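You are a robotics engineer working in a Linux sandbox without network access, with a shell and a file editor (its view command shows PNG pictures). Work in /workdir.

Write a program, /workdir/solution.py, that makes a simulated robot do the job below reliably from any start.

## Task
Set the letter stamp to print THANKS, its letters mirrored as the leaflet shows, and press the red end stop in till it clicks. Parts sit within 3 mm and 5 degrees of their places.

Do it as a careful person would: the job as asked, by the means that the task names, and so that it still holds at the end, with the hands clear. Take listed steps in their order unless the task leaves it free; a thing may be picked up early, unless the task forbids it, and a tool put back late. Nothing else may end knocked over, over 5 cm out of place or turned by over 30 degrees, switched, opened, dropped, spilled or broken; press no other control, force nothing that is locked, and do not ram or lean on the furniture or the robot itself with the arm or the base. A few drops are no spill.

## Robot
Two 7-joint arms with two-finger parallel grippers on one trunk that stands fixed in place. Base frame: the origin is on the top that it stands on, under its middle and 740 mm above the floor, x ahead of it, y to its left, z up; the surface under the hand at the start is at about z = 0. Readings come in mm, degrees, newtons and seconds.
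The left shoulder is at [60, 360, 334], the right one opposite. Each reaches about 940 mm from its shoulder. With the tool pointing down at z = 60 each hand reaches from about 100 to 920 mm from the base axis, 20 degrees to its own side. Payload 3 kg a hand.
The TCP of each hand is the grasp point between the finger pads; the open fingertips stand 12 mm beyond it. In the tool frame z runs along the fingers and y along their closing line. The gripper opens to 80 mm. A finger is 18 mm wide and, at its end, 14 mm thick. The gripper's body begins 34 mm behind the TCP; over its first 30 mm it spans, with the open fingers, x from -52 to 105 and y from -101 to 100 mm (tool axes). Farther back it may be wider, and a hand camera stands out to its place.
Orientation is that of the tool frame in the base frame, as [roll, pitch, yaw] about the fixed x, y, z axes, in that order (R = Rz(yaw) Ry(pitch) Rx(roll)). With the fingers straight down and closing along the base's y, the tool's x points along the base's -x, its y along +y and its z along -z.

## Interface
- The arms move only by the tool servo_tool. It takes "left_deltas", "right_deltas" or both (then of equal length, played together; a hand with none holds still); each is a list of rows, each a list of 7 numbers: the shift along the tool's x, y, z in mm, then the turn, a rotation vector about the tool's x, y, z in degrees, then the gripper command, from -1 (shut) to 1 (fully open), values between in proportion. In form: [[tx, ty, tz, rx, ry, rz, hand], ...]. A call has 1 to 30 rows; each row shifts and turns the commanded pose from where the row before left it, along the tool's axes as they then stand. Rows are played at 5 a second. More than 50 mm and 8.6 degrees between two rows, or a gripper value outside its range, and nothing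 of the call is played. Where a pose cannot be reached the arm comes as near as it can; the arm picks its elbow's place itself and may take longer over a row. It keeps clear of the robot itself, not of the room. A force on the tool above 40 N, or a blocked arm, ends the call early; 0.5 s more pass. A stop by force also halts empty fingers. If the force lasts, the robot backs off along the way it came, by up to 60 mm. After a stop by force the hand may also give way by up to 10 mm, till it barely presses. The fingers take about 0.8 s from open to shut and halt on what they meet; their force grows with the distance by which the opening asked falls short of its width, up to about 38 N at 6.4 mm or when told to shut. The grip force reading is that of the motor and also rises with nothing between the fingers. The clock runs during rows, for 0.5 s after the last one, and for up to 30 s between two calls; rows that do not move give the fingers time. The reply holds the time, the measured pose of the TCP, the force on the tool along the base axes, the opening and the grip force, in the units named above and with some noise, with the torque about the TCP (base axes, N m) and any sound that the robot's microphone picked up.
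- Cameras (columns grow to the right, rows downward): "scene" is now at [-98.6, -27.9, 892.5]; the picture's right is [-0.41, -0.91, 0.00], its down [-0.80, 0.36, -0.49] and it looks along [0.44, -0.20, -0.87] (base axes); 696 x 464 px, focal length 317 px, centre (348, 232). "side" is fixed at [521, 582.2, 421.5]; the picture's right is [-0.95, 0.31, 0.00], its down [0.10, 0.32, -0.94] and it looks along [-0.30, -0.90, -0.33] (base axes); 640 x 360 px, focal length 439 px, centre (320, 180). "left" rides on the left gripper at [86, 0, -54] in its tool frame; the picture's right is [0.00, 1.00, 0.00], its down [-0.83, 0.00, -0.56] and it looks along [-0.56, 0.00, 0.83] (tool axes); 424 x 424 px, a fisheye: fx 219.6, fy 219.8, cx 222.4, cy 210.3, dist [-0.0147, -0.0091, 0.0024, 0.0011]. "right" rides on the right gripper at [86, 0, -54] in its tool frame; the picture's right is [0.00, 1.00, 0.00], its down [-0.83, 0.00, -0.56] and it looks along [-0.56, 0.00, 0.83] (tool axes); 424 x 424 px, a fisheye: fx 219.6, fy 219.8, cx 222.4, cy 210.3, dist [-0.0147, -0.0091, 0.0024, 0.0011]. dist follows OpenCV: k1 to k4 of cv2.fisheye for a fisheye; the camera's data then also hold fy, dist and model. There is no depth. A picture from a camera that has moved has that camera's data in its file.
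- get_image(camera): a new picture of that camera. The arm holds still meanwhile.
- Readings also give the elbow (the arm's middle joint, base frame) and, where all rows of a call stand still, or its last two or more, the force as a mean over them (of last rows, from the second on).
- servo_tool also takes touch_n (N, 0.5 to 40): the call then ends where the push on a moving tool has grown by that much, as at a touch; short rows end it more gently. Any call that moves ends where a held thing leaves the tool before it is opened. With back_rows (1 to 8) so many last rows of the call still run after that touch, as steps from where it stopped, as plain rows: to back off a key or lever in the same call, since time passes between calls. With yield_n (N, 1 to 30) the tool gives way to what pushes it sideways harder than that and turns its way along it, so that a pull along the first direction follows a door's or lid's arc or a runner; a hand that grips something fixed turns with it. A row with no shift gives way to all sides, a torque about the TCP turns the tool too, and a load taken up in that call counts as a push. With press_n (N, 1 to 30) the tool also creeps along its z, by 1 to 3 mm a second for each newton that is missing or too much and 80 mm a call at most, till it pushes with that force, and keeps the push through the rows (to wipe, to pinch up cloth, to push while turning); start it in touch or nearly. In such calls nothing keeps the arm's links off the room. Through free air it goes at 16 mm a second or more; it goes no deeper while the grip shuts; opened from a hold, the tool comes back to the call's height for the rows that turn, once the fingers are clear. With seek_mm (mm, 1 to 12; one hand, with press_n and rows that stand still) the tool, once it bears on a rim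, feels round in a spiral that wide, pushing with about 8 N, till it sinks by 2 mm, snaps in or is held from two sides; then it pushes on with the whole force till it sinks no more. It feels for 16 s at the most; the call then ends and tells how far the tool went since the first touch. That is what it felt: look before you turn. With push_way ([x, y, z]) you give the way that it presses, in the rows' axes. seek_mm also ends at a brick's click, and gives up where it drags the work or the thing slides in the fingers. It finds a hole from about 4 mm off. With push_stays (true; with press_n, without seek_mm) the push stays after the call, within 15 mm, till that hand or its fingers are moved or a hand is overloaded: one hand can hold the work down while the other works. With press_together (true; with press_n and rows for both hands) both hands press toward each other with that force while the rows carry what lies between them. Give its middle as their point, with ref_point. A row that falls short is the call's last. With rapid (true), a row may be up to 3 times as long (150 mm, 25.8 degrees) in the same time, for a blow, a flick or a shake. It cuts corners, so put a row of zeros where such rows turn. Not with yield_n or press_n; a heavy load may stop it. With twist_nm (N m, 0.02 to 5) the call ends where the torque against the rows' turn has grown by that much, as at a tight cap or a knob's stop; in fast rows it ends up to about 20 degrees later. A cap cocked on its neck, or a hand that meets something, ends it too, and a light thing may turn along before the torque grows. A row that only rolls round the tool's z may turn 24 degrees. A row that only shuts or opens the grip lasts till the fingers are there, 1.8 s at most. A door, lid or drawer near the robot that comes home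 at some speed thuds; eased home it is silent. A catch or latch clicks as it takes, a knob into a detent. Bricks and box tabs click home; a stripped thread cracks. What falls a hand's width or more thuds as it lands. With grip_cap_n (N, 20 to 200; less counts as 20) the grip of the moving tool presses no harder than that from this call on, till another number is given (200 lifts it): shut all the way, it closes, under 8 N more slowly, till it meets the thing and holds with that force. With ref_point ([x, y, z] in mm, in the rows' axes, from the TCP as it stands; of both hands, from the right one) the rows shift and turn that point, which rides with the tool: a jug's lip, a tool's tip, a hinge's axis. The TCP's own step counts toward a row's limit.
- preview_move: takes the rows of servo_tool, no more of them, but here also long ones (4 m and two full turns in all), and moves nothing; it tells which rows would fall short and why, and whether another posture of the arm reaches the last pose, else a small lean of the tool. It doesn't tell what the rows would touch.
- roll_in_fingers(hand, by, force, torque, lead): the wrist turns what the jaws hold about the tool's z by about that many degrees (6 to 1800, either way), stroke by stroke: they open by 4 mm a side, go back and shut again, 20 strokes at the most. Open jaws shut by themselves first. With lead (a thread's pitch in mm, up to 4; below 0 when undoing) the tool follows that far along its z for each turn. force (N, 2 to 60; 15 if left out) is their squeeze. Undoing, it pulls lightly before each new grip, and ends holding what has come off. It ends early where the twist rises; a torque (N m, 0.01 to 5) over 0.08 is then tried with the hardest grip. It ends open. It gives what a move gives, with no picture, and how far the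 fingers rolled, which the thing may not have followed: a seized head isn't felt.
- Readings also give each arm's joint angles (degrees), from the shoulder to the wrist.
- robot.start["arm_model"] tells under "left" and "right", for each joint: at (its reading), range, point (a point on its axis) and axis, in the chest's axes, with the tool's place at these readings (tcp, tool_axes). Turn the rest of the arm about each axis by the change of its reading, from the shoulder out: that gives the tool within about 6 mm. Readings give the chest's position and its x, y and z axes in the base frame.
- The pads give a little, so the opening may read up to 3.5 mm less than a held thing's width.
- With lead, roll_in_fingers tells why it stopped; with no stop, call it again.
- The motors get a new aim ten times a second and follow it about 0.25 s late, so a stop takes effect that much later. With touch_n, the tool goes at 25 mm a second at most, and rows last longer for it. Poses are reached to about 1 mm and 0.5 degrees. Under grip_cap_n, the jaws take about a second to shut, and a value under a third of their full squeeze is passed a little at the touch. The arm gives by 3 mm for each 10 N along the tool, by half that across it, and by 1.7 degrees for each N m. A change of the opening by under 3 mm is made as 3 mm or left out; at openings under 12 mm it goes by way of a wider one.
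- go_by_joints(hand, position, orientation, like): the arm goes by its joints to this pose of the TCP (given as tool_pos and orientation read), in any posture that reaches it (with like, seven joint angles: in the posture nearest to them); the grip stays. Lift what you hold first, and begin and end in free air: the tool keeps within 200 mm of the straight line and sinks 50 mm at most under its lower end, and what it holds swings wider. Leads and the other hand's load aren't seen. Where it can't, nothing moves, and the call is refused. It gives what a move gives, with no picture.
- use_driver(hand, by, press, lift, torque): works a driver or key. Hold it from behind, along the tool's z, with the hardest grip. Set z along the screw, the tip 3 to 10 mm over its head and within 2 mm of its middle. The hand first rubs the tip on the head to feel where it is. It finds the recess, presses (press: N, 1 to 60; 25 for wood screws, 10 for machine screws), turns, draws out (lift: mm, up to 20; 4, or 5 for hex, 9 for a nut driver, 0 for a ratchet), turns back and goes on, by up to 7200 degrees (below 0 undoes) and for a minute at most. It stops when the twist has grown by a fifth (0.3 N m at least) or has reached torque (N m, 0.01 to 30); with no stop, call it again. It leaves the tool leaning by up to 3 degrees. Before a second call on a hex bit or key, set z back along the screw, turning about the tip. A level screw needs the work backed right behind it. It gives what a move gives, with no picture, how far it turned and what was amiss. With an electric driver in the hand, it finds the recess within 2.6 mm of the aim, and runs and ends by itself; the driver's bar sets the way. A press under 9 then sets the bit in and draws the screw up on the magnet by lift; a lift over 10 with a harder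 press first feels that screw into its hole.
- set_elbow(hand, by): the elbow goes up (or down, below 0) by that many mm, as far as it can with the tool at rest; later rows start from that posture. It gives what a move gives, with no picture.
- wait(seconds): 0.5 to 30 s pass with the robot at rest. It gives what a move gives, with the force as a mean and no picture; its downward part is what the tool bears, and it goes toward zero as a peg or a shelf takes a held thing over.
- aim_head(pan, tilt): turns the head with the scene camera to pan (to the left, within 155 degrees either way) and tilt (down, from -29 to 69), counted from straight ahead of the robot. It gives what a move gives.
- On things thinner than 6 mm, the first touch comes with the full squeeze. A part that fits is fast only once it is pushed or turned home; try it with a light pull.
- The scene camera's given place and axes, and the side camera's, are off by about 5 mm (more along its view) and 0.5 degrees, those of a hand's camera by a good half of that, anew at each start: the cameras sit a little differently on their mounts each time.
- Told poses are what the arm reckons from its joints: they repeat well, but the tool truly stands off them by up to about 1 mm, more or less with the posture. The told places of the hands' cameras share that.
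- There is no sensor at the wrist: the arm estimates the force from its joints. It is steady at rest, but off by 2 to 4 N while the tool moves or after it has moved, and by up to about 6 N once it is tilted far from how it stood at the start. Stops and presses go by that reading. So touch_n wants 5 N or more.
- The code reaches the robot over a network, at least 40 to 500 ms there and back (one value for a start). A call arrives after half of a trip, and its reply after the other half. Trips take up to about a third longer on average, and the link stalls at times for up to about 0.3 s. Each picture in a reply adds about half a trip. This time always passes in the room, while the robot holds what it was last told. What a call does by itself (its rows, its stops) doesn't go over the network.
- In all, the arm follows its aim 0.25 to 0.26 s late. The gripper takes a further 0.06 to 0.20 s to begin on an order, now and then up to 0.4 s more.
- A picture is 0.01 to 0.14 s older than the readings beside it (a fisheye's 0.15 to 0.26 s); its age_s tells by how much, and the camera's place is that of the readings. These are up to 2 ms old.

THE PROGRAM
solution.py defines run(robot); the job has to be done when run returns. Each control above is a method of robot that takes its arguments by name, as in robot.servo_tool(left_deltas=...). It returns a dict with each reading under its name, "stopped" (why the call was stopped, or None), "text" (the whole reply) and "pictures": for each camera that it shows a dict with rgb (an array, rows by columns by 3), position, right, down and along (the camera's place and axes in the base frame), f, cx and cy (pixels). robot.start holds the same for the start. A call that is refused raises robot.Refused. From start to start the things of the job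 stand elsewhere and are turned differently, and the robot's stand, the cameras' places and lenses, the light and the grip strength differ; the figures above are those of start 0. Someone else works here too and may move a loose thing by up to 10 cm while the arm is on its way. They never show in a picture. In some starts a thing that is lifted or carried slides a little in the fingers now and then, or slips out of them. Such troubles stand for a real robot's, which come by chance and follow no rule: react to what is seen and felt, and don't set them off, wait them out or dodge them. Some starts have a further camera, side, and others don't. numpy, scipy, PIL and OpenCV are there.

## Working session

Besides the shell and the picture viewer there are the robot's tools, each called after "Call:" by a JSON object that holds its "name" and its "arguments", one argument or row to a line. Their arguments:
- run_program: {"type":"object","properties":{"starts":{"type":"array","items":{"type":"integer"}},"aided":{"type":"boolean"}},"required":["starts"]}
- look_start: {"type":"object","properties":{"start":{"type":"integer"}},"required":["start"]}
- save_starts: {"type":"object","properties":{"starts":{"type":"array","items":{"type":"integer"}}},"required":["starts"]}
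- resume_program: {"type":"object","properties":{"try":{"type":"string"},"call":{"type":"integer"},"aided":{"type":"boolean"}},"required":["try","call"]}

Start 0 reads:
time: 0.0
left_tool_pos: [478.7, -77.7, 357.1]
left_orientation: [-179.9, 0.0, -179.9]
left_ft_force: [0.0, 0.0, 0.0]
left_moment: [0.0, 0.0, 0.0]
left_finger_gap: 80.0
left_grip_force: 0.1
left_joint angles: [2.4, 12.8, 47.6, 103.2, -10.1, 68.3, 53.2]
left_elbow: [182.0, 294.1, 629.9]
right_tool_pos: [363.6, -425.7, 293.4]
right_orientation: [180.0, 0.0, -179.9]
right_ft_force: [0.0, 0.0, 0.0]
right_moment: [0.0, 0.0, 0.0]
right_finger_gap: 80.0
right_grip_force: 0.1
right_joint angles: [-16.2, -42.1, 4.0, 162.5, 3.1, 59.6, -14.8]
right_elbow: [-82.9, -313.0, 624.1]
chest position: [-0.0, 0.1, 334.0]
chest axes: [[1.0, 0.0004, 0.0], [-0.0004, 1.0, 0.0], [0.0, 0.0, 1.0]]
head pan, tilt: [-24.5, 60.8]
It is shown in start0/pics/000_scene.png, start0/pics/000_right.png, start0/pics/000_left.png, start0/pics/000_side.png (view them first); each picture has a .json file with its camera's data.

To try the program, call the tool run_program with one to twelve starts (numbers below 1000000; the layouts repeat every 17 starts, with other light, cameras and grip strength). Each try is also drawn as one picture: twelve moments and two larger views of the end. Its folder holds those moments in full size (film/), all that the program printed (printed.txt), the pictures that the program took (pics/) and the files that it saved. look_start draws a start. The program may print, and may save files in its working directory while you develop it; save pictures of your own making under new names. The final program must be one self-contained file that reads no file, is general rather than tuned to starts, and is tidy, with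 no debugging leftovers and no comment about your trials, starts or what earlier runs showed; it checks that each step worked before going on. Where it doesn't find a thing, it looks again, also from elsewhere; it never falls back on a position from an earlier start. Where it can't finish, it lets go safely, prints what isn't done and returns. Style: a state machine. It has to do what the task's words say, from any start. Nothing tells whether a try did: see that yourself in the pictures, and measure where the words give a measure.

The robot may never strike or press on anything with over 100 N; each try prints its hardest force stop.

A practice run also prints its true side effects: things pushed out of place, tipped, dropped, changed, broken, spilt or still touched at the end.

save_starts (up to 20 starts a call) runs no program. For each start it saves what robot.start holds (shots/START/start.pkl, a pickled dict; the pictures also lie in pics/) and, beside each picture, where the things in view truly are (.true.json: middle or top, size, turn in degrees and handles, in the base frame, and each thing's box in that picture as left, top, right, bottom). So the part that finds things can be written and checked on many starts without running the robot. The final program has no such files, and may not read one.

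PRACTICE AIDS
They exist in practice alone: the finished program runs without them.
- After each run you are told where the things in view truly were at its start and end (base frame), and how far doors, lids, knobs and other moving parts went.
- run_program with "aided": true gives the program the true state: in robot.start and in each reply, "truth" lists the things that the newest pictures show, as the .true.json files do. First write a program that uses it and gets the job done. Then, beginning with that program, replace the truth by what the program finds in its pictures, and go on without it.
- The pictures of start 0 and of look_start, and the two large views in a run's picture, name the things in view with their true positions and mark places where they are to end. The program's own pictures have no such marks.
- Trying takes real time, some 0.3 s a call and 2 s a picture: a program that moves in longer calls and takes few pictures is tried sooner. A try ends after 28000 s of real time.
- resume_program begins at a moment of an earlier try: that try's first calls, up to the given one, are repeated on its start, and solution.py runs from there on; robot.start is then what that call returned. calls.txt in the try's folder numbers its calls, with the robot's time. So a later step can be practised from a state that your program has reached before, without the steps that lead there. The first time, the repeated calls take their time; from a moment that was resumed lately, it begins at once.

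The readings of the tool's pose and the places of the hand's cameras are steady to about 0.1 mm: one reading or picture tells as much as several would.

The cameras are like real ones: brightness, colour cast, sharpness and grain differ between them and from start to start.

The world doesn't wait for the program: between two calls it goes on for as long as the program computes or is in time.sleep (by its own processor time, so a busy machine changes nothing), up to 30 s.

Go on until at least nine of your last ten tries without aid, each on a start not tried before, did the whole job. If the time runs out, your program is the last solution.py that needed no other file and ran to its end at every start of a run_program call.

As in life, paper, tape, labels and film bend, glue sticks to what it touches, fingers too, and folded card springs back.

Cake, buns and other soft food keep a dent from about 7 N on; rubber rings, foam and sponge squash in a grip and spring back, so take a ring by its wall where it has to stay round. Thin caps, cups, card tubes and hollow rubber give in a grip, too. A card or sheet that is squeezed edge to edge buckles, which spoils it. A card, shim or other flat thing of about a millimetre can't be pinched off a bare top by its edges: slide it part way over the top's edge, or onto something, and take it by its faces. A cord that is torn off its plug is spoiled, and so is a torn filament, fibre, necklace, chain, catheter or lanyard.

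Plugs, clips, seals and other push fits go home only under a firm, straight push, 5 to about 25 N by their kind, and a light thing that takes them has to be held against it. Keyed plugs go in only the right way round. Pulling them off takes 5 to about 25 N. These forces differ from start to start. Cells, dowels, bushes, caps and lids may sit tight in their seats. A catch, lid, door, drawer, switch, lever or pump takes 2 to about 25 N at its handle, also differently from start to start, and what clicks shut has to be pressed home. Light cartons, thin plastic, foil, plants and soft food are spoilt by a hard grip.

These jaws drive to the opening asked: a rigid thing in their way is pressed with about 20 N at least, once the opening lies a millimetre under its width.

```bash
cd /workdir; ls -laR . | head -50; cat start0/pics/*.json; nproc; free -g; python3 -V; pip list 2>/dev/null
```

```text
.:
total 16
drwxr-xr-x  4 agent agent 4096 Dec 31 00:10 .
drwxr-xr-x 22 root  root  4096 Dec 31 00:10 ..
drwxr-xr-x  2 agent agent 4096 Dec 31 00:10 pics
drwxr-xr-x  3 agent agent 4096 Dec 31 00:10 start0

./pics:
total 8
drwxr-xr-x 2 agent agent 4096 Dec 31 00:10 .
drwxr-xr-x 4 agent agent 4096 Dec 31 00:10 ..

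./start0:
total 12
drwxr-xr-x 3 agent agent 4096 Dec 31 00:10 .
drwxr-xr-x 4 agent agent 4096 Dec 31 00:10 ..
drwxr-xr-x 2 agent agent 4096 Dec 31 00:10 pics

./start0/pics:
total 1292
drwxr-xr-x 2 agent agent   4096 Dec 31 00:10 .
drwxr-xr-x 3 agent agent   4096 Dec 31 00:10 ..
-rw-r--r-- 1 agent agent    270 Jan  1  1970 000_left.json
-rw-r--r-- 1 agent agent 291759 Jan  1  1970 000_left.png
-rw-r--r-- 1 agent agent    268 Jan  1  1970 000_right.json
-rw-r--r-- 1 agent agent 257845 Jan  1  1970 000_right.png
-rw-r--r-- 1 agent agent    195 Jan  1  1970 000_scene.json
-rw-r--r-- 1 agent agent 439349 Jan  1  1970 000_scene.png
-rw-r--r-- 1 agent agent    195 Jan  1  1970 000_side.json
-rw-r--r-- 1 agent agent 302376 Jan  1  1970 000_side.png
{"position": [393.6, -77.7, 410.9], "right": [-0.0029, 1.0, -0.0029], "down": [0.8265, 0.004, 0.5629], "along": [0.5629, -0.0008, -0.8265], "f": 219.6, "cx": 222.4, "cy": 210.3, "fy": 219.8, "dist": [-0.0147, -0.0091, 0.0024, 0.0011], "model": "fisheye", "age_s": 0.225}{"position": [278.5, -427.2, 347.1], "right": [-0.0016, 1.0, 0.0003], "down": [0.827, 0.0011, 0.5622], "along": [0.5622, 0.0011, -0.827], "f": 219.6, "cx": 222.4, "cy": 210.3, "fy": 219.8, "dist": [-0.0147, -0.0091, 0.0024, 0.0011], "model": "fisheye", "age_s": 0.192}{"position": [-98.6, -27.9, 892.5], "right": [-0.4137, -0.9104, 0.0], "down": [-0.7951, 0.3613, -0.4871], "along": [0.4435, -0.2015, -0.8733], "f": 317.1, "cx": 348.0, "cy": 232.0, "age_s": 0.08}{"position": [521.0, 582.2, 421.5], "right": [-0.9497, 0.3131, 0.0], "down": [0.1043, 0.3165, -0.9428], "along": [-0.2952, -0.8954, -0.3332], "f": 438.8, "cx": 320.0, "cy": 180.0, "age_s": 0.078}2
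               total        used        free      shared  buff/cache   available
Mem:               3           0           3           0           0           3
Swap:              0           0           0
Python 3.13.15
```

View /workdir/start0/pics/000_scene.png

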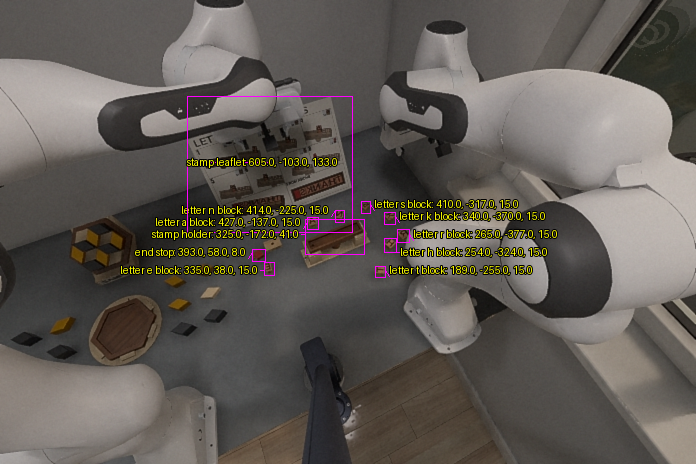

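View /workdir/start0/pics/000_right.png

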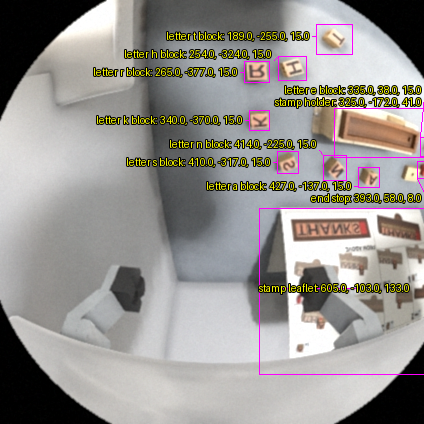

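View /workdir/start0/pics/000_left.png

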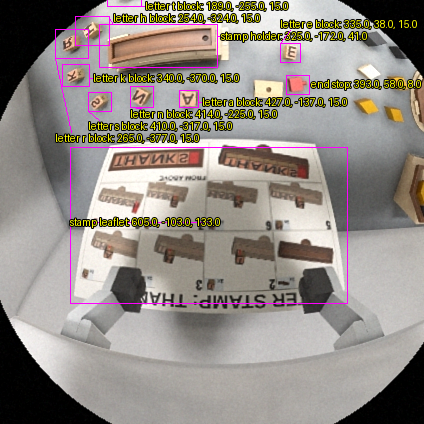

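View /workdir/start0/pics/000_side.png

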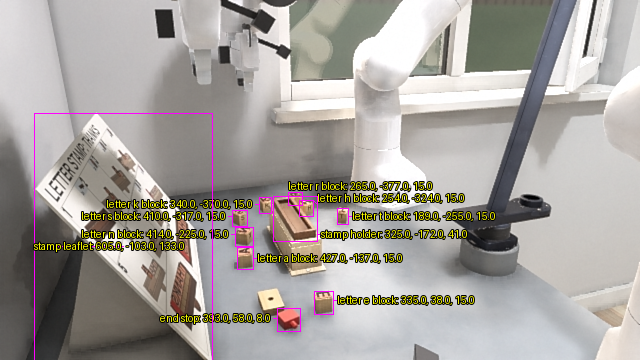

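Call:
{"name": "save_starts", "arguments": {
  "starts": [0,1,2,3,4,5,6,7,8,9,10,11,12,13,14,15,16]
}}

```text
shots/0: start.pkl, pics/000_scene.true.json, pics/000_right.true.json, pics/000_left.true.json, pics/000_side.true.json
shots/1: start.pkl, pics/000_scene.true.json, pics/000_right.true.json, pics/000_left.true.json, pics/000_side.true.json
shots/2: start.pkl, pics/000_scene.true.json, pics/000_right.true.json, pics/000_left.true.json, pics/000_side.true.json
shots/3: start.pkl, pics/000_scene.true.json, pics/000_right.true.json, pics/000_left.true.json, pics/000_side.true.json
shots/4: start.pkl, pics/000_scene.true.json, pics/000_right.true.json, pics/000_left.true.json, pics/000_side.true.json
shots/5: start.pkl, pics/000_scene.true.json, pics/000_right.true.json, pics/000_left.true.json, pics/000_side.true.json
shots/6: start.pkl, pics/000_scene.true.json, pics/000_right.true.json, pics/000_left.true.json, pics/000_side.true.json
shots/7: start.pkl, pics/000_scene.true.json, pics/000_right.true.json, pics/000_left.true.json, pics/000_side.true.json
shots/8: start.pkl, pics/000_scene.true.json, pics/000_right.true.json, pics/000_left.true.json, pics/000_side.true.json
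shots/9: start.pkl, pics/000_scene.true.json, pics/000_right.true.json, pics/000_left.true.json, pics/000_side.true.json
shots/10: start.pkl, pics/000_scene.true.json, pics/000_right.true.json, pics/000_left.true.json, pics/000_side.true.json
shots/11: start.pkl, pics/000_scene.true.json, pics/000_right.true.json, pics/000_left.true.json, pics/000_side.true.json
shots/12: start.pkl, pics/000_scene.true.json, pics/000_right.true.json, pics/000_left.true.json, pics/000_side.true.json
shots/13: start.pkl, pics/000_scene.true.json, pics/000_right.true.json, pics/000_left.true.json, pics/000_side.true.json
shots/14: start.pkl, pics/000_scene.true.json, pics/000_right.true.json, pics/000_left.true.json, pics/000_side.true.json
shots/15: start.pkl, pics/000_scene.true.json, pics/000_right.true.json, pics/000_left.true.json, pics/000_side.true.json
shots/16: start.pkl, pics/000_scene.true.json, pics/000_right.true.json, pics/000_left.true.json, pics/000_side.true.json
```

```bash
cd /workdir; ls -R shots | head -40; python3 -c "import numpy, scipy, cv2, PIL; print(numpy.__version__, scipy.__version__, cv2.__version__, PIL.__version__)"; python3 -c "import matplotlib"; fc-list | head
```

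```text
shots:
0
1
10
11
12
13
14
15
16
2
3
4
5
6
7
8
9

shots/0:
pics
start.pkl

shots/0/pics:
000_left.json
000_left.png
000_left.true.json
000_right.json
000_right.png
000_right.true.json
000_scene.json
000_scene.png
000_scene.true.json
000_side.json
000_side.png
000_side.true.json

shots/1:
pics
start.pkl
2.3.5 1.16.1 4.12.0 12.3.0Traceback (most recent call last):
  File "<string>", line 1, in <module>
    import matplotlib
ModuleNotFoundError: No module named 'matplotlib'
bash: fc-list: command not found
```

```bash
cd /workdir; cat shots/0/pics/000_scene.true.json; echo; cat shots/0/pics/000_left.true.json; echo; python3 -c "
import pickle
s=pickle.load(open('shots/0/start.pkl','rb'))
for k,v in s.items():
    if k=='pictures':
        for c,p in v.items(): print(c,{a:(b if a!='rgb' else b.shape) for a,b in p.items()})
    else: print(k,':',v)
"
```

```text
{"time_s": 0.0, "things": [{"name": "letter t block", "centre": [189.0, -255.0, 15.0], "size": [20.0, 26.0, 29.0], "yaw": -29.0, "tilt": 0, "foot_top_z": [0.0, 29.0], "box": [375, 266, 385, 277]}, {"name": "letter h block", "centre": [254.0, -324.0, 15.0], "size": [24.0, 26.0, 29.0], "yaw": -157.0, "tilt": 0, "foot_top_z": [0.0, 29.0], "box": [384, 238, 396, 252]}, {"name": "letter a block", "centre": [427.0, -137.0, 15.0], "size": [26.0, 26.0, 29.0], "yaw": -96.0, "tilt": 0, "foot_top_z": [0.0, 29.0], "box": [307, 217, 318, 229]}, {"name": "letter n block", "centre": [414.0, -225.0, 15.0], "size": [25.0, 26.0, 29.0], "yaw": 54.0, "tilt": 0, "foot_top_z": [0.0, 29.0], "box": [335, 210, 344, 222]}, {"name": "letter k block", "centre": [340.0, -370.0, 15.0], "size": [22.0, 26.0, 29.0], "yaw": 7.0, "tilt": 0, "foot_top_z": [0.0, 29.0], "box": [384, 212, 395, 224]}, {"name": "letter s block", "centre": [410.0, -317.0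, 15.0], "size": [19.0, 26.0, 29.0], "yaw": 27.0, "tilt": 0, "foot_top_z": [0.0, 29.0], "box": [361, 201, 370, 213]}, {"name": "end stop", "centre": [393.0, 58.0, 8.0], "size": [16.0, 26.0, 34.0], "yaw": 105.0, "tilt": 90, "foot_top_z": [0.0, 16.0], "box": [252, 249, 265, 261]}, {"name": "letter r block", "centre": [265.0, -377.0, 15.0], "size": [28.0, 26.0, 29.0], "yaw": -86.0, "tilt": 0, "foot_top_z": [0.0, 29.0], "box": [397, 229, 409, 242]}, {"name": "stamp leaflet", "centre": [605.0, -103.0, 133.0], "size": [420.0, 193.0, 265.0], "yaw": -90.0, "tilt": 0, "foot_top_z": [0.0, 265.0], "box": [187, 96, 352, 232]}, {"name": "stamp holder", "centre": [325.0, -172.0, 41.0], "size": [169.0, 41.0, 69.0], "yaw": -90.0, "tilt": 0, "foot_top_z": [6.0, 75.0], "box": [305, 219, 364, 254]}, {"name": "letter e block", "centre": [335.0, 38.0, 15.0], "size": [18.0, 26.0, 29.0], "yaw": -96.0, "tilt": 0, "foot_top_z": [0.0, 29.0], "box": [264, 262, 274, 275]}]}
{"time_s": 0.0, "things": [{"name": "letter t block", "centre": [189.0, -255.0, 15.0], "size": [20.0, 26.0, 29.0], "yaw": -29.0, "tilt": 0, "foot_top_z": [0.0, 29.0], "box": [107, -19, 141, 6]}, {"name": "letter h block", "centre": [254.0, -324.0, 15.0], "size": [24.0, 26.0, 29.0], "yaw": -157.0, "tilt": 0, "foot_top_z": [0.0, 29.0], "box": [75, 16, 109, 45]}, {"name": "letter a block", "centre": [427.0, -137.0, 15.0], "size": [26.0, 26.0, 29.0], "yaw": -96.0, "tilt": 0, "foot_top_z": [0.0, 29.0], "box": [179, 90, 198, 107]}, {"name": "letter n block", "centre": [414.0, -225.0, 15.0], "size": [25.0, 26.0, 29.0], "yaw": 54.0, "tilt": 0, "foot_top_z": [0.0, 29.0], "box": [130, 86, 153, 107]}, {"name": "letter k block", "centre": [340.0, -370.0, 15.0], "size": [22.0, 26.0, 29.0], "yaw": 7.0, "tilt": 0, "foot_top_z": [0.0, 29.0], "box":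 [62, 64, 89, 86]}, {"name": "letter s block", "centre": [410.0, -317.0, 15.0], "size": [19.0, 26.0, 29.0], "yaw": 27.0, "tilt": 0, "foot_top_z": [0.0, 29.0], "box": [88, 92, 111, 111]}, {"name": "end stop", "centre": [393.0, 58.0, 8.0], "size": [16.0, 26.0, 34.0], "yaw": 105.0, "tilt": 90, "foot_top_z": [0.0, 16.0], "box": [286, 75, 309, 94]}, {"name": "letter r block", "centre": [265.0, -377.0, 15.0], "size": [28.0, 26.0, 29.0], "yaw": -86.0, "tilt": 0, "foot_top_z": [0.0, 29.0], "box": [55, 29, 88, 58]}, {"name": "stamp leaflet", "centre": [605.0, -103.0, 133.0], "size": [420.0, 193.0, 265.0], "yaw": -90.0, "tilt": 0, "foot_top_z": [0.0, 265.0], "box": [70, 147, 347, 303]}, {"name": "stamp holder", "centre": [325.0, -172.0, 41.0], "size": [169.0, 41.0, 69.0], "yaw": -90.0, "tilt": 0, "foot_top_z": [6.0, 75.0], "box": [99, 24, 217, 67]}, {"name": "letter e block", "centre": [335.0, 38.0, 15.0], "size": [18.0, 26.0, 29.0], "yaw": -96.0, "tilt": 0, "foot_top_z": [0.0, 29.0], "box": [280, 43, 300, 62]}]}
stopped : None
text : time: 0.0
left_tool_pos: [478.7, -77.7, 357.1]
left_orientation: [-179.9, 0.0, -179.9]
left_ft_force: [0.0, 0.0, 0.0]
left_moment: [0.0, 0.0, 0.0]
left_finger_gap: 80.0
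left_grip_force: 0.1
left_joint angles: [2.4, 12.8, 47.6, 103.2, -10.1, 68.3, 53.2]
left_elbow: [182.0, 294.1, 629.9]
right_tool_pos: [363.6, -425.7, 293.4]
right_orientation: [180.0, 0.0, -179.9]
right_ft_force: [0.0, 0.0, 0.0]
right_moment: [0.0, 0.0, 0.0]
right_finger_gap: 80.0
right_grip_force: 0.1
right_joint angles: [-16.2, -42.1, 4.0, 162.5, 3.1, 59.6, -14.8]
right_elbow: [-82.9, -313.0, 624.1]
chest position: [-0.0, 0.1, 334.0]
chest axes: [[1.0, 0.0004, 0.0], [-0.0004, 1.0, 0.0], [0.0, 0.0, 1.0]]
head pan, tilt: [-24.5, 60.8]
time : 0.0
left_tool_pos : [478.7, -77.7, 357.1]
left_orientation : [-179.9, 0.0, -179.9]
left_ft_force : [0.0, 0.0, 0.0]
left_moment : [0.0, 0.0, 0.0]
left_finger_gap : 80.0
left_grip_force : 0.1
left_joint angles : [2.4, 12.8, 47.6, 103.2, -10.1, 68.3, 53.2]
left_elbow : [182.0, 294.1, 629.9]
right_tool_pos : [363.6, -425.7, 293.4]
right_orientation : [180.0, 0.0, -179.9]
right_ft_force : [0.0, 0.0, 0.0]
right_moment : [0.0, 0.0, 0.0]
right_finger_gap : 80.0
right_grip_force : 0.1
right_joint angles : [-16.2, -42.1, 4.0, 162.5, 3.1, 59.6, -14.8]
right_elbow : [-82.9, -313.0, 624.1]
chest position : [-0.0, 0.1, 334.0]
chest axes : [[1.0, 0.0004, 0.0], [-0.0004, 1.0, 0.0], [0.0, 0.0, 1.0]]
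head pan, tilt : [-24.5, 60.8]
scene {'position': array([-98.6, -27.9, 892.5]), 'right': array([-0.4137, -0.9104,  0.    ]), 'down': array([-0.7951,  0.3613, -0.4871]), 'along': array([ 0.4435, -0.2015, -0.8733]), 'f': 317.1, 'cx': 348.0, 'cy': 232.0, 'age_s': 0.08, 'rgb': (464, 696, 3)}
right {'position': array([ 278.5, -427.2,  347.1]), 'right': array([-1.6e-03,  1.0e+00,  3.0e-04]), 'down': array([0.827 , 0.0011, 0.5622]), 'along': array([ 0.5622,  0.0011, -0.827 ]), 'f': 219.6, 'cx': 222.4, 'cy': 210.3, 'fy': 219.8, 'dist': array([-0.0147, -0.0091,  0.0024,  0.0011]), 'model': 'fisheye', 'age_s': 0.192, 'rgb': (424, 424, 3)}
left {'position': array([393.6, -77.7, 410.9]), 'right': array([-0.0029,  1.    , -0.0029]), 'down': array([0.8265, 0.004 , 0.5629]), 'along': array([ 5.629e-01, -8.000e-04, -8.265e-01]), 'f': 219.6, 'cx': 222.4, 'cy': 210.3, 'fy': 219.8, 'dist': array([-0.0147, -0.0091,  0.0024,  0.0011]), 'model': 'fisheye', 'age_s': 0.225, 'rgb': (424, 424, 3)}
side {'position': array([521. , 582.2, 421.5]), 'right': array([-0.9497,  0.3131,  0.    ]), 'down': array([ 0.1043,  0.3165, -0.9428]), 'along': array([-0.2952, -0.8954, -0.3332]), 'f': 438.8, 'cx': 320.0, 'cy': 180.0, 'age_s': 0.078, 'rgb': (360, 640, 3)}
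arm_model : {'left': {'at': [2.41, 12.83, 47.63, 103.18, -10.08, 68.27, 53.17], 'range': [[-164.0, 164.0], [-99.0, 99.0], [-164.0, 164.0], [6.0, 174.0], [-164.0, 164.0], [-33.0, 179.0], [-209.0, 119.0]], 'point': [[60.0, 360.0, 0.0], [60.0, 360.0, 0.0], [130.1, 357.0, 308.1], [181.7, 293.9, 295.8], [425.7, -6.8, 229.9], [425.7, -6.8, 229.9], [478.6, -77.4, 123.1]], 'axis': [[0.0, 0.0, -1.0], [0.0421, 0.9991, 0.0], [-0.2219, 0.0093, -0.975], [0.748, 0.643, -0.1641], [-0.5584, 0.7435, 0.3681], [0.7993, 0.601, -0.0014], [-0.0002, 0.0026, 1.0]], 'slides': [False, False, False, False, False, False, False], 'tcp': [478.7, -77.7, 23.1], 'tool_axes': [[-1.0, -0.002, -0.0002], [-0.002, 1.0, -0.0026], [0.0002, -0.0026, -1.0]]}, 'right': {'at': [-16.17, -42.08, 3.98, 162.46, 3.09, 59.63, -14.81], 'range': [[-164.0, 164.0], [-99.0, 99.0], [-164.0, 164.0], [6.0, 174.0], [-164.0, 164.0], [-33.0, 179.0], [-209.0, 119.0]], 'point': [[60.0, -360.0, 0.0], [60.0, -360.0, 0.0], [-143.4, -301.0, 234.6], [-83.1, -312.5, 289.7], [278.5, -403.3, 166.4], [278.5, -403.3, 166.4], [363.5, -425.7, 59.3]], 'axis': [[0.0, 0.0, 1.0], [0.2784, 0.9605, 0.0], [-0.6437, 0.1866, 0.7422], [0.2282, 0.9725, -0.0465], [0.8339, -0.2199, -0.5062], [0.255, 0.9669, 0.0], [-0.0008, 0.0002, -1.0]], 'slides': [False, False, False, False, False, False, False], 'tcp': [363.5, -425.7, -40.7], 'tool_axes': [[-1.0, -0.0006, 0.0008], [-0.0006, 1.0, 0.0002], [-0.0008, 0.0002, -1.0]]}}
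```

```bash
cd /workdir; mkdir -p v; python3 -c "
import cv2, numpy as np
for k in range(3):
    ims=[cv2.imread(f'shots/{i}/pics/000_scene.png') for i in range(k*6,min(17,k*6+6))]
    print([i.shape for i in ims])
    while len(ims)<6: ims.append(np.zeros_like(ims[0]))
    cv2.imwrite(f'v/scenes{k}.png',np.vstack([np.hstack(ims[j*2:j*2+2]) for j in range(3)]))
im=cv2.imread('shots/0/pics/000_left.png')
cv2.imwrite('v/l0.png',cv2.resize(im[::-1,::-1],None,fx=3,fy=3,interpolation=cv2.INTER_CUBIC))
"
```

```text
[(464, 696, 3), (464, 696, 3), (464, 696, 3), (464, 696, 3), (464, 696, 3), (464, 696, 3)]
[(464, 696, 3), (464, 696, 3), (464, 696, 3), (464, 696, 3), (464, 696, 3), (464, 696, 3)]
[(464, 696, 3), (464, 696, 3), (464, 696, 3), (464, 696, 3), (464, 696, 3)]
```

View /workdir/v/scenes0.png

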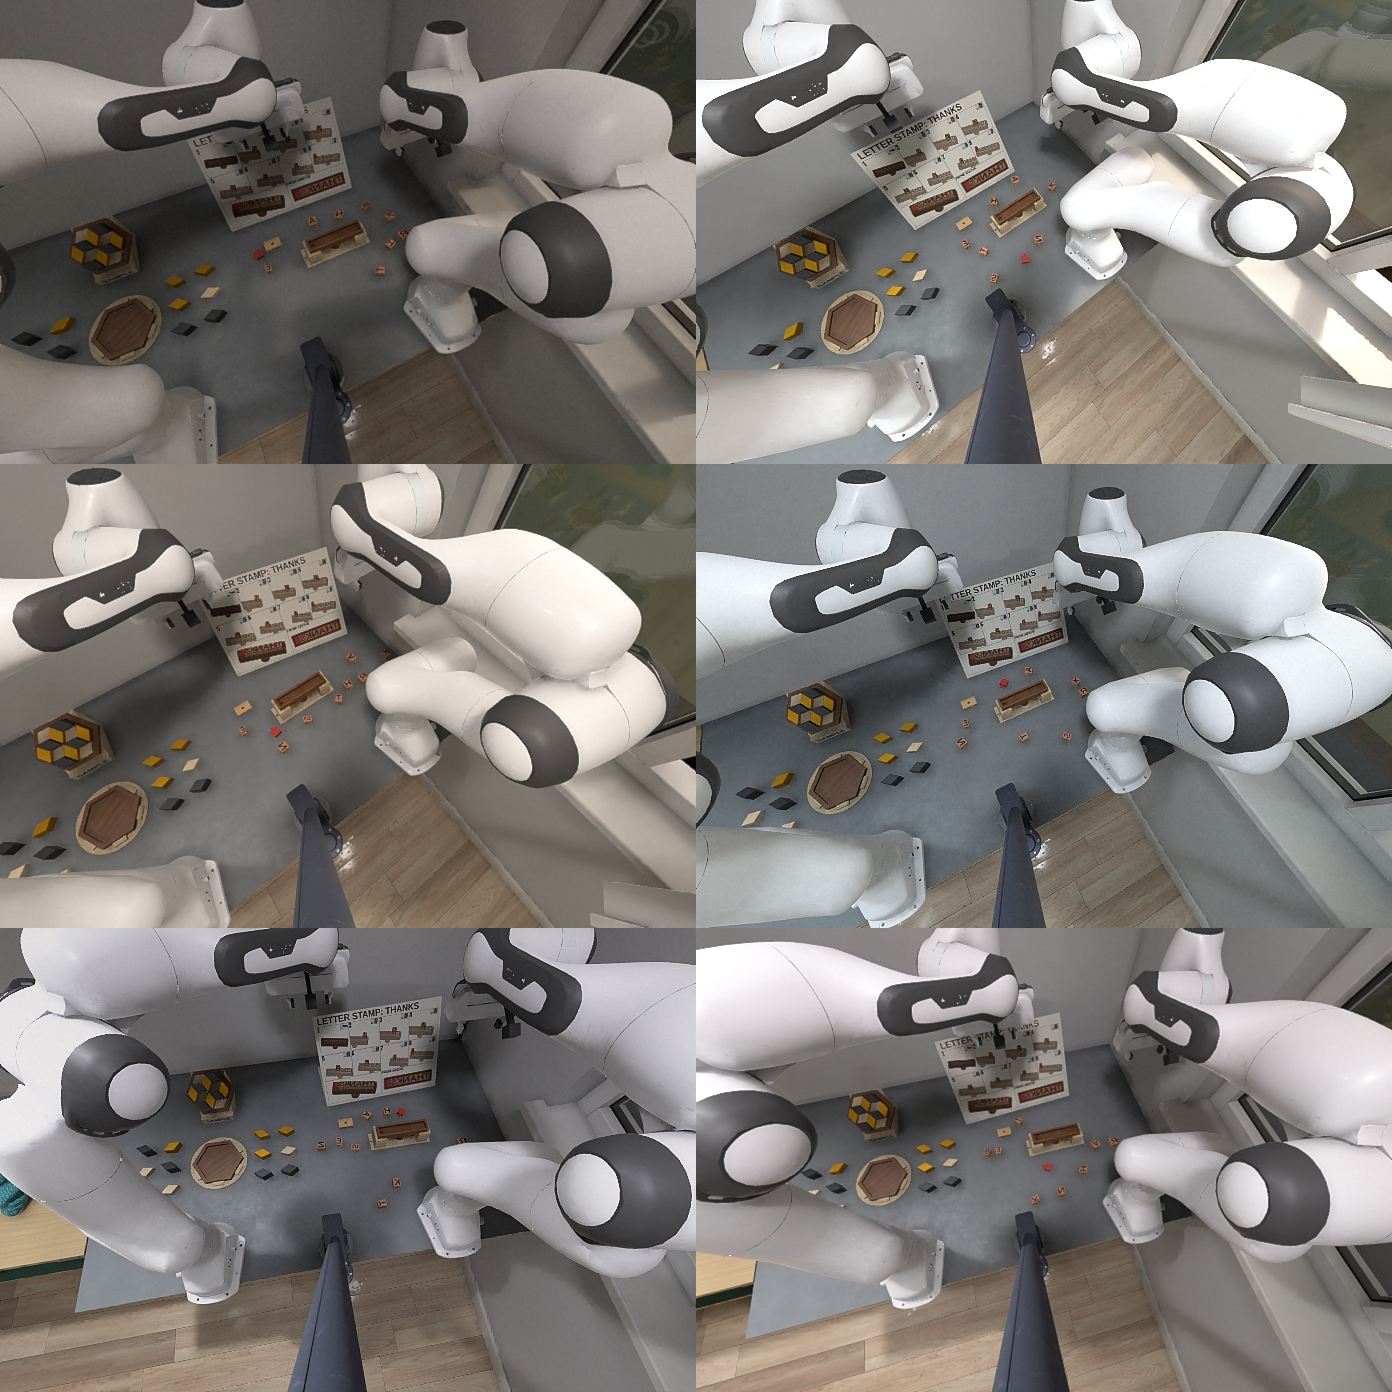

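View /workdir/v/l0.png

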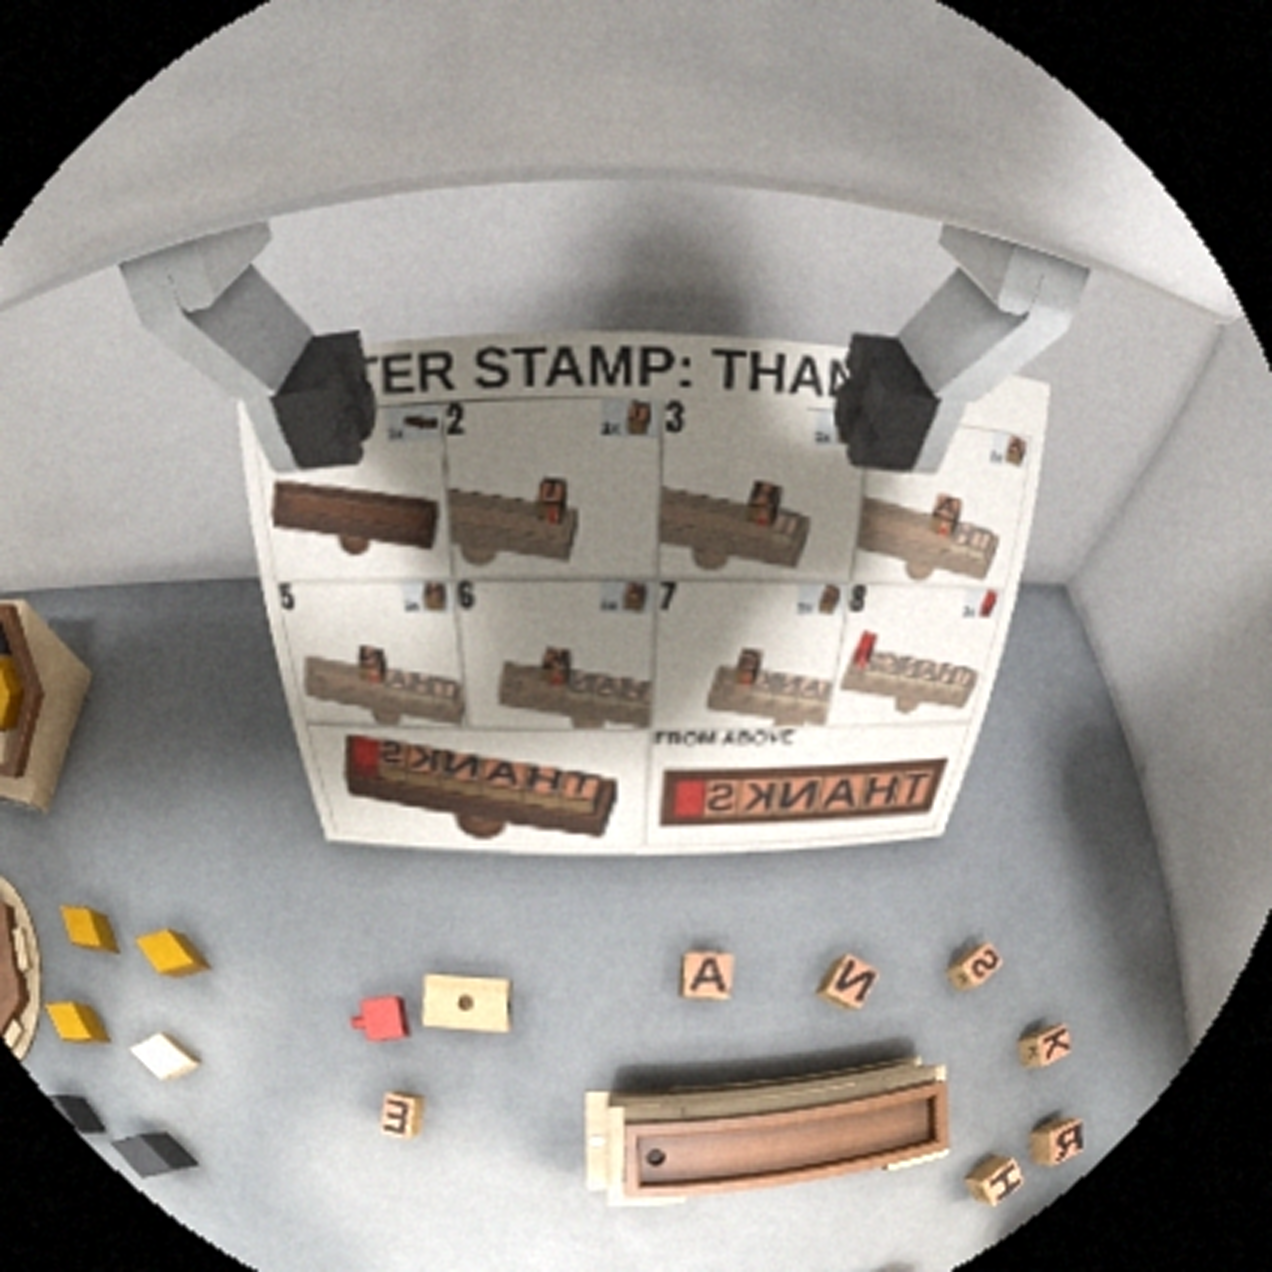

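```bash
cd /workdir; python3 -c "
import json,glob,pickle
for i in range(17):
    T={}
    for f in glob.glob(f'shots/{i}/pics/*.true.json'):
        for t in json.load(open(f))['things']: T[t['name']]=t
    s=pickle.load(open(f'shots/{i}/start.pkl','rb'))
    print(i, s['left_tool_pos'], s['right_tool_pos'], s['head pan, tilt'], s['chest position'])
    print('   ', '; '.join(f\"{n.replace('letter ','').replace(' block','')} {t['centre'][0]:.0f},{t['centre'][1]:.0f},{t['centre'][2]:.0f} y{t['yaw']:.0f} t{t['tilt']}\" for n,t in sorted(T.items())))
"
```

```text
0 [478.7, -77.7, 357.1] [363.6, -425.7, 293.4] [-24.5, 60.8] [-0.0, 0.1, 334.0]
    end stop 393,58,8 y105 t90; a 427,-137,15 y-96 t0; e 335,38,15 y-96 t0; h 254,-324,15 y-157 t0; k 340,-370,15 y7 t0; n 414,-225,15 y54 t0; r 265,-377,15 y-86 t0; s 410,-317,15 y27 t0; t 189,-255,15 y-29 t0; stamp holder 325,-172,41 y-90 t0; stamp leaflet 605,-103,133 y-90 t0
1 [483.4, -41.8, 391.6] [298.7, -452.8, 312.2] [-36.9, 68.3] [-0.0, 0.1, 334.0]
    end stop 128,-147,8 y-29 t90; gold diamond 360,163,13 y-96 t0; a 393,-290,15 y151 t0; e 285,-12,15 y-96 t0; h 364,-178,15 y53 t0; k 288,-384,15 y23 t0; n 151,-219,15 y151 t0; r 215,-427,15 y-86 t0; s 129,-26,15 y39 t0; t 228,-48,15 y-57 t0; stamp holder 275,-222,41 y-90 t0; stamp leaflet 537,-108,133 y-91 t0
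2 [484.2, -23.4, 370.7] [310.7, -420.6, 391.7] [-36.4, 63.4] [-0.1, -0.0, 334.1]
    end stop 282,-41,8 y11 t90; gold diamond 410,213,13 y-96 t0; a 353,-392,15 y2 t0; e 335,38,15 y-96 t0; h 274,-320,15 y81 t0; k 295,-500,15 y-81 t0; n 217,-35,15 y-173 t0; r 265,-377,15 y-86 t0; s 249,-143,15 y-22 t0; t 250,-265,15 y-130 t0; stamp holder 325,-172,41 y-90 t0; stamp leaflet 589,-263,133 y-100 t0
3 [484.7, -6.9, 379.4] [382.5, -408.8, 317.2] [-27.2, 61.7] [-0.1, 0.2, 334.1]
    end stop 429,-136,8 y127 t90; gold diamond 410,213,13 y-96 t0; a 433,-240,15 y-32 t0; e 335,38,15 y-96 t0; h 221,-392,15 y176 t0; k 315,-375,15 y116 t0; n 278,72,15 y-161 t0; r 265,-377,15 y-86 t0; s 145,-244,15 y-48 t0; t 205,-116,15 y6 t0; stamp holder 325,-172,41 y-90 t0; stamp leaflet 600,-240,133 y-92 t0
4 [571.3, -30.7, 376.6] [395.0, -421.8, 394.6] [-9.4, 67.1] [0.1, -0.0, 333.9]
    end stop 422,-301,8 y148 t90; gold diamond 410,113,13 y-96 t0; a 424,-175,15 y135 t0; e 335,-62,15 y-96 t0; h 427,-250,15 y84 t0; k 159,-221,15 y-93 t0; n 331,0,15 y-7 t0; r 265,-477,15 y-86 t0; s 305,-112,15 y167 t0; t 100,-160,15 y4 t0; stamp holder 325,-272,41 y-90 t0; stamp leaflet 603,-246,133 y-86 t0
5 [483.8, -41.1, 371.2] [365.6, -424.0, 339.5] [-14.8, 66.7] [-0.1, -0.1, 334.0]
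    end stop 235,-116,8 y56 t90; gold diamond 410,213,13 y-96 t0; a 271,-309,15 y111 t0; e 335,38,15 y-96 t0; h 188,-234,15 y-22 t0; k 126,-46,15 y-169 t0; n 132,-139,15 y-89 t0; r 265,-377,15 y-86 t0; s 339,78,15 y-123 t0; t 438,-58,15 y-44 t0; stamp holder 325,-172,41 y-90 t0; stamp leaflet 594,-66,133 y-86 t0
6 [515.9, 19.3, 373.3] [363.1, -426.3, 321.5] [-18.7, 66.2] [0.1, 0.1, 334.1]
    end stop 120,13,8 y170 t90; gold diamond 410,213,13 y-96 t0; a 309,-324,15 y15 t0; e 335,38,15 y-96 t0; h 382,-321,15 y78 t0; k 410,-378,15 y-176 t0; n 436,-109,15 y-99 t0; r 265,-377,15 y-86 t0; s 431,-256,15 y-108 t0; t 460,114,15 y-114 t0; stamp holder 325,-172,41 y-90 t0; stamp leaflet 596,-173,133 y-89 t0
7 [546.0, -30.9, 372.1] [302.9, -379.3, 378.2] [-12.2, 65.3] [-0.1, -0.2, 334.0]
    end stop 230,-219,8 y68 t90; a 383,-345,15 y-137 t0; e 335,38,15 y-96 t0; h 308,-437,15 y-123 t0; k 432,-164,15 y0 t0; n 168,-198,15 y37 t0; r 265,-377,15 y-86 t0; s 216,61,15 y124 t0; t 186,-82,15 y36 t0; stamp holder 325,-172,41 y-90 t0; stamp leaflet 579,-228,133 y-92 t0
8 [565.3, -59.2, 340.3] [298.7, -381.9, 382.7] [-18.3, 65.4] [-0.0, 0.0, 334.1]
    end stop 202,90,8 y-139 t90; a 192,-294,15 y73 t0; e 335,38,15 y-96 t0; h 307,-314,15 y-3 t0; k 221,-188,15 y130 t0; n 226,-21,15 y-15 t0; r 265,-377,15 y-86 t0; s 393,-295,15 y17 t0; t 392,-209,15 y46 t0; stamp holder 325,-172,41 y-90 t0; stamp leaflet 582,-89,133 y-93 t0
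9 [590.7, -40.4, 306.4] [362.7, -426.1, 348.8] [-13.7, 63.8] [-0.2, -0.1, 333.9]
    end stop 332,94,8 y85 t90; gold diamond 410,213,13 y-96 t0; a 442,-195,15 y-149 t0; e 335,38,15 y-96 t0; h 162,-184,15 y-130 t0; k 228,-134,15 y-146 t0; n 439,55,15 y161 t0; r 265,-377,15 y-86 t0; s 335,-30,15 y-152 t0; t 237,-246,15 y170 t0; stamp holder 325,-172,41 y-90 t0; stamp leaflet 600,-218,133 y-92 t0
10 [634.3, -64.7, 297.9] [69.2, -780.1, 327.4] [-55.0, 60.2] [0.0, 0.0, 333.9]
    beige diamond 335,-87,8 y-83 t0; end stop 217,-340,8 y40 t90; gold diamond 335,-2,13 y-101 t0; a 418,-612,15 y117 t0; h 444,-475,15 y-37 t0; k 439,-364,15 y73 t0; n 355,-218,15 y-58 t0; r 265,-677,15 y-86 t0; s 219,-476,15 y47 t0; t 161,-576,15 y-126 t0; sample mosaic 567,148,68 y-90 t0; stamp leaflet 607,-441,133 y-93 t0
11 [553.8, -83.4, 306.0] [346.8, -409.5, 362.7] [-11.6, 64.4] [0.1, 0.0, 334.2]
    end stop 177,-121,8 y100 t90; gold diamond 410,213,13 y-96 t0; a 369,-476,15 y-62 t0; e 335,38,15 y-96 t0; h 193,-213,15 y133 t0; k 362,-35,15 y75 t0; n 194,-25,15 y-6 t0; r 265,-377,15 y-86 t0; s 490,62,15 y77 t0; t 246,-124,15 y-128 t0; stamp holder 325,-172,41 y-90 t0; stamp leaflet 550,-223,133 y-100 t0
12 [559.4, -28.8, 302.1] [288.8, -389.6, 394.6] [-23.3, 62.4] [0.2, 0.1, 333.8]
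    beige diamond 335,213,8 y-83 t0; end stop 164,-202,8 y-128 t90; gold diamond 410,213,13 y-96 t0; a 376,-454,15 y59 t0; e 335,38,15 y-96 t0; h 259,-258,15 y41 t0; k 451,-151,15 y-23 t0; n 471,60,15 y-57 t0; r 265,-377,15 y-86 t0; s 471,-233,15 y-54 t0; t 468,-84,15 y-121 t0; stamp holder 325,-172,41 y-90 t0; stamp leaflet 605,-268,133 y-90 t0
13 [483.0, -46.1, 391.8] [280.5, -435.9, 394.9] [-44.0, 56.6] [-0.1, -0.1, 334.0]
    beige diamond 335,113,8 y-83 t0; end stop 399,-217,8 y2 t90; gold diamond 410,113,13 y-96 t0; a 351,-539,15 y-140 t0; e 335,-62,15 y-96 t0; h 184,-437,15 y91 t0; k 160,-234,15 y-74 t0; n 246,-329,15 y-103 t0; r 265,-477,15 y-86 t0; s 222,-210,15 y-50 t0; t 440,-48,15 y56 t0; stamp holder 325,-272,41 y-90 t0; stamp leaflet 596,-148,133 y-83 t0
14 [582.7, -10.0, 288.5] [543.5, -413.1, 312.6] [-18.0, 61.6] [0.1, 0.0, 333.9]
    beige diamond 335,213,8 y-83 t0; end stop 305,-28,8 y77 t90; gold diamond 410,298,13 y-111 t0; a 407,-269,15 y-8 t0; e 335,38,15 y-96 t0; h 179,-204,15 y41 t0; k 403,-136,15 y72 t0; n 236,-83,15 y157 t0; r 265,-377,15 y-86 t0; s 340,88,15 y126 t0; t 243,30,15 y69 t0; stamp holder 325,-172,41 y-90 t0; stamp leaflet 598,-167,133 y-83 t0
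15 [596.0, -36.4, 392.1] [318.2, -436.9, 394.2] [-23.9, 65.1] [0.0, -0.2, 333.9]
    end stop 294,-21,8 y101 t90; a 221,-124,15 y-63 t0; h 191,-322,15 y170 t0; k 244,-300,15 y-164 t0; n 185,-58,15 y-172 t0; r 265,-377,15 y-86 t0; s 258,-211,15 y-176 t0; t 352,-329,15 y-103 t0; stamp holder 325,-172,41 y-90 t0; stamp leaflet 594,-51,133 y-92 t0
16 [484.9, -16.4, 289.1] [369.6, -421.3, 321.0] [-18.6, 62.8] [0.1, -0.2, 334.1]
    beige diamond 335,213,8 y-83 t0; black diamond 260,213,17 y-88 t0; end stop 235,76,8 y-165 t90; gold diamond 335,298,13 y-101 t0; a 445,-121,15 y102 t0; e 335,38,15 y-96 t0; h 389,-178,15 y-129 t0; k 395,-226,15 y-73 t0; n 111,-16,15 y-156 t0; r 265,-377,15 y-86 t0; s 397,-79,15 y-165 t0; t 146,-217,15 y107 t0; stamp holder 325,-172,41 y-90 t0; stamp leaflet 615,-173,133 y-91 t0
```

View /workdir/v/scenes1.png

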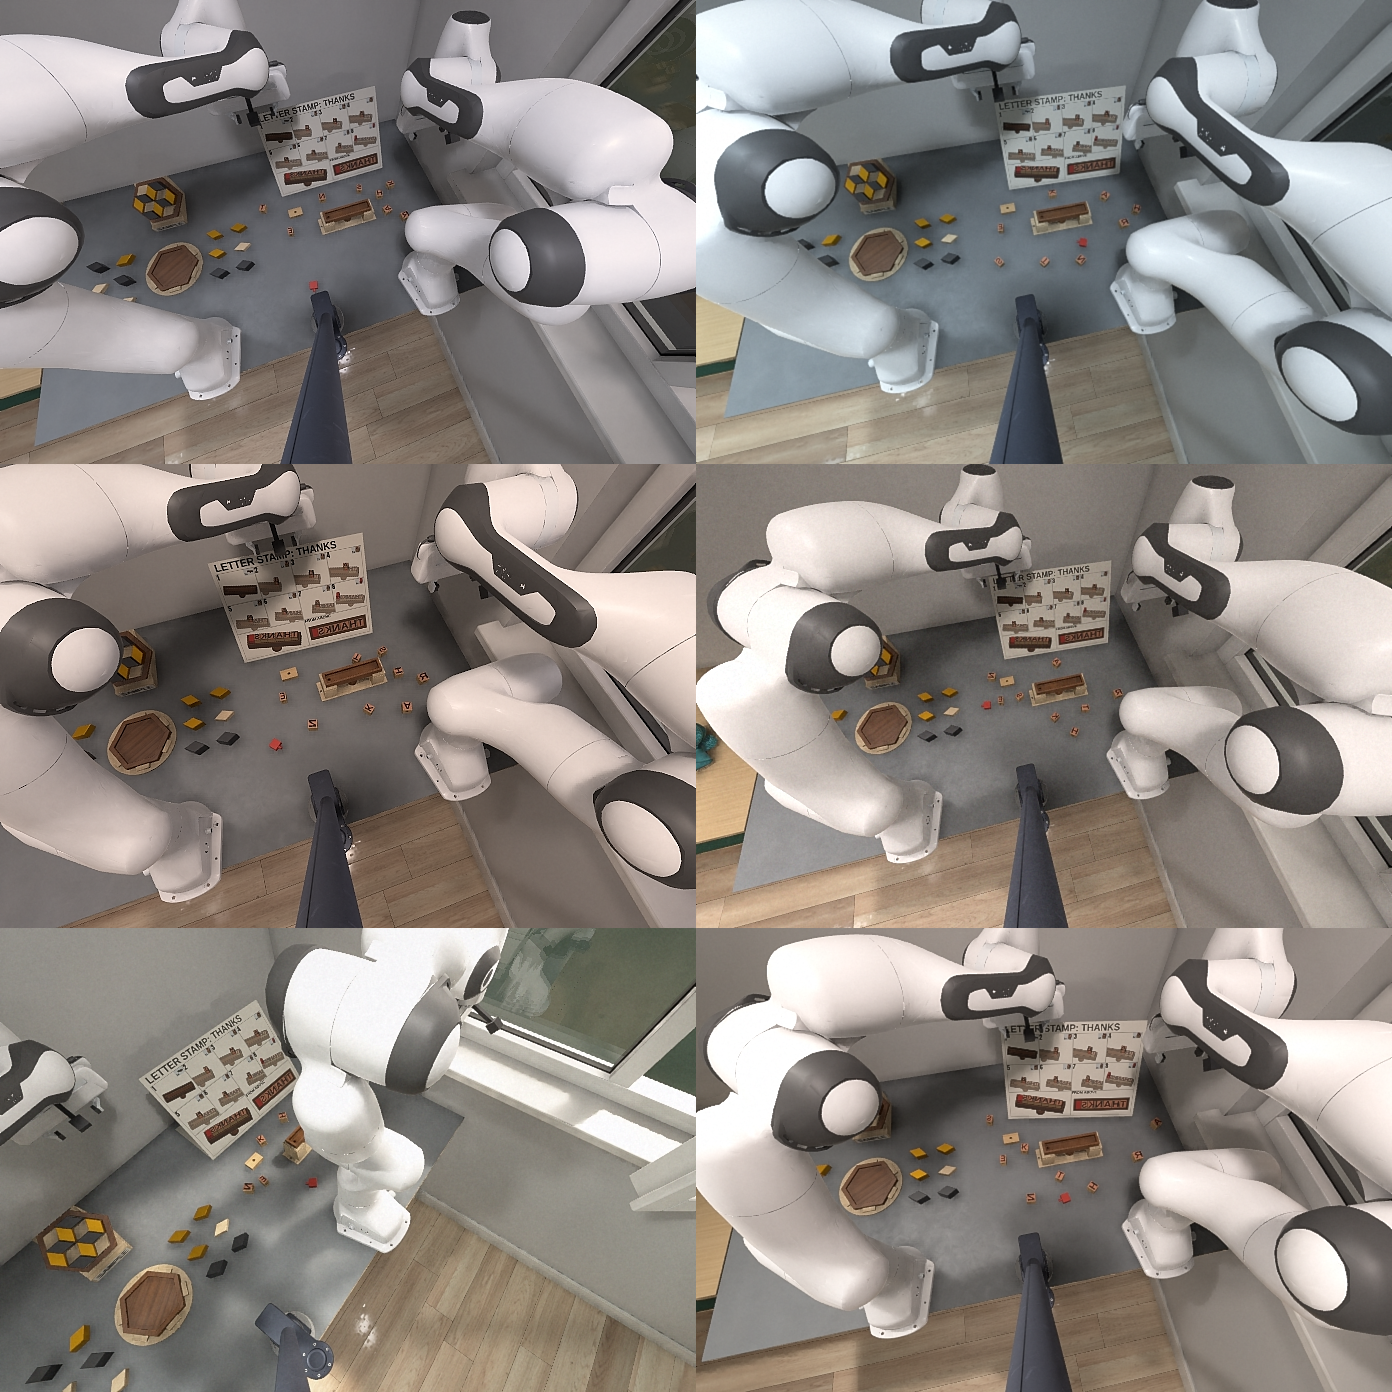

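Call:
{"name": "look_start", "arguments": {
  "start": 10
}}

```text
time: 0.0
left_tool_pos: [634.3, -64.7, 297.9]
left_orientation: [180.0, 0.0, -180.0]
left_ft_force: [0.0, 0.0, 0.0]
left_moment: [0.0, 0.0, 0.0]
left_finger_gap: 80.0
left_grip_force: 0.1
left_joint angles: [32.6, 32.0, 5.2, 78.0, -2.9, 70.1, 38.1]
left_elbow: [256.1, 225.9, 558.0]
right_tool_pos: [69.2, -780.1, 327.4]
right_orientation: [-179.9, -0.1, -180.0]
right_ft_force: [0.0, 0.0, 0.0]
right_moment: [0.0, 0.0, 0.0]
right_finger_gap: 80.0
right_grip_force: 0.1
right_joint angles: [-85.3, -21.9, -3.3, 142.4, -1.5, 59.4, -87.6]
right_elbow: [52.1, -318.9, 658.1]
chest position: [0.0, 0.0, 333.9]
chest axes: [[1.0, 0.0004, 0.0], [-0.0004, 1.0, 0.0], [0.0, 0.0, 1.0]]
head pan, tilt: [-55.0, 60.2]
pictures: runs/002_start10/pics/000_scene.png, runs/002_start10/pics/000_right.png, runs/002_start10/pics/000_left.png, runs/002_start10/pics/000_side.png
```

```bash
cd /workdir; python3 -c "
import cv2, numpy as np
a=[cv2.imread(f'runs/002_start10/pics/000_{c}.png') for c in ['scene','side','left','right']]
W=np.zeros((464+424,1336,3),np.uint8)
W[:464,:696]=a[0]; W[:360,696:]=a[1]; W[464:,:424]=a[2]; W[464:,424:848]=a[3]
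cv2.imwrite('v/a.png',W)
ims=[cv2.imread(f'shots/{i}/pics/000_side.png') for i in range(1,9)]
cv2.imwrite('v/b.png',np.vstack([np.hstack(ims[j*2:j*2+2]) for j in range(4)]))
"; ls runs
```

```text
002_start10
```

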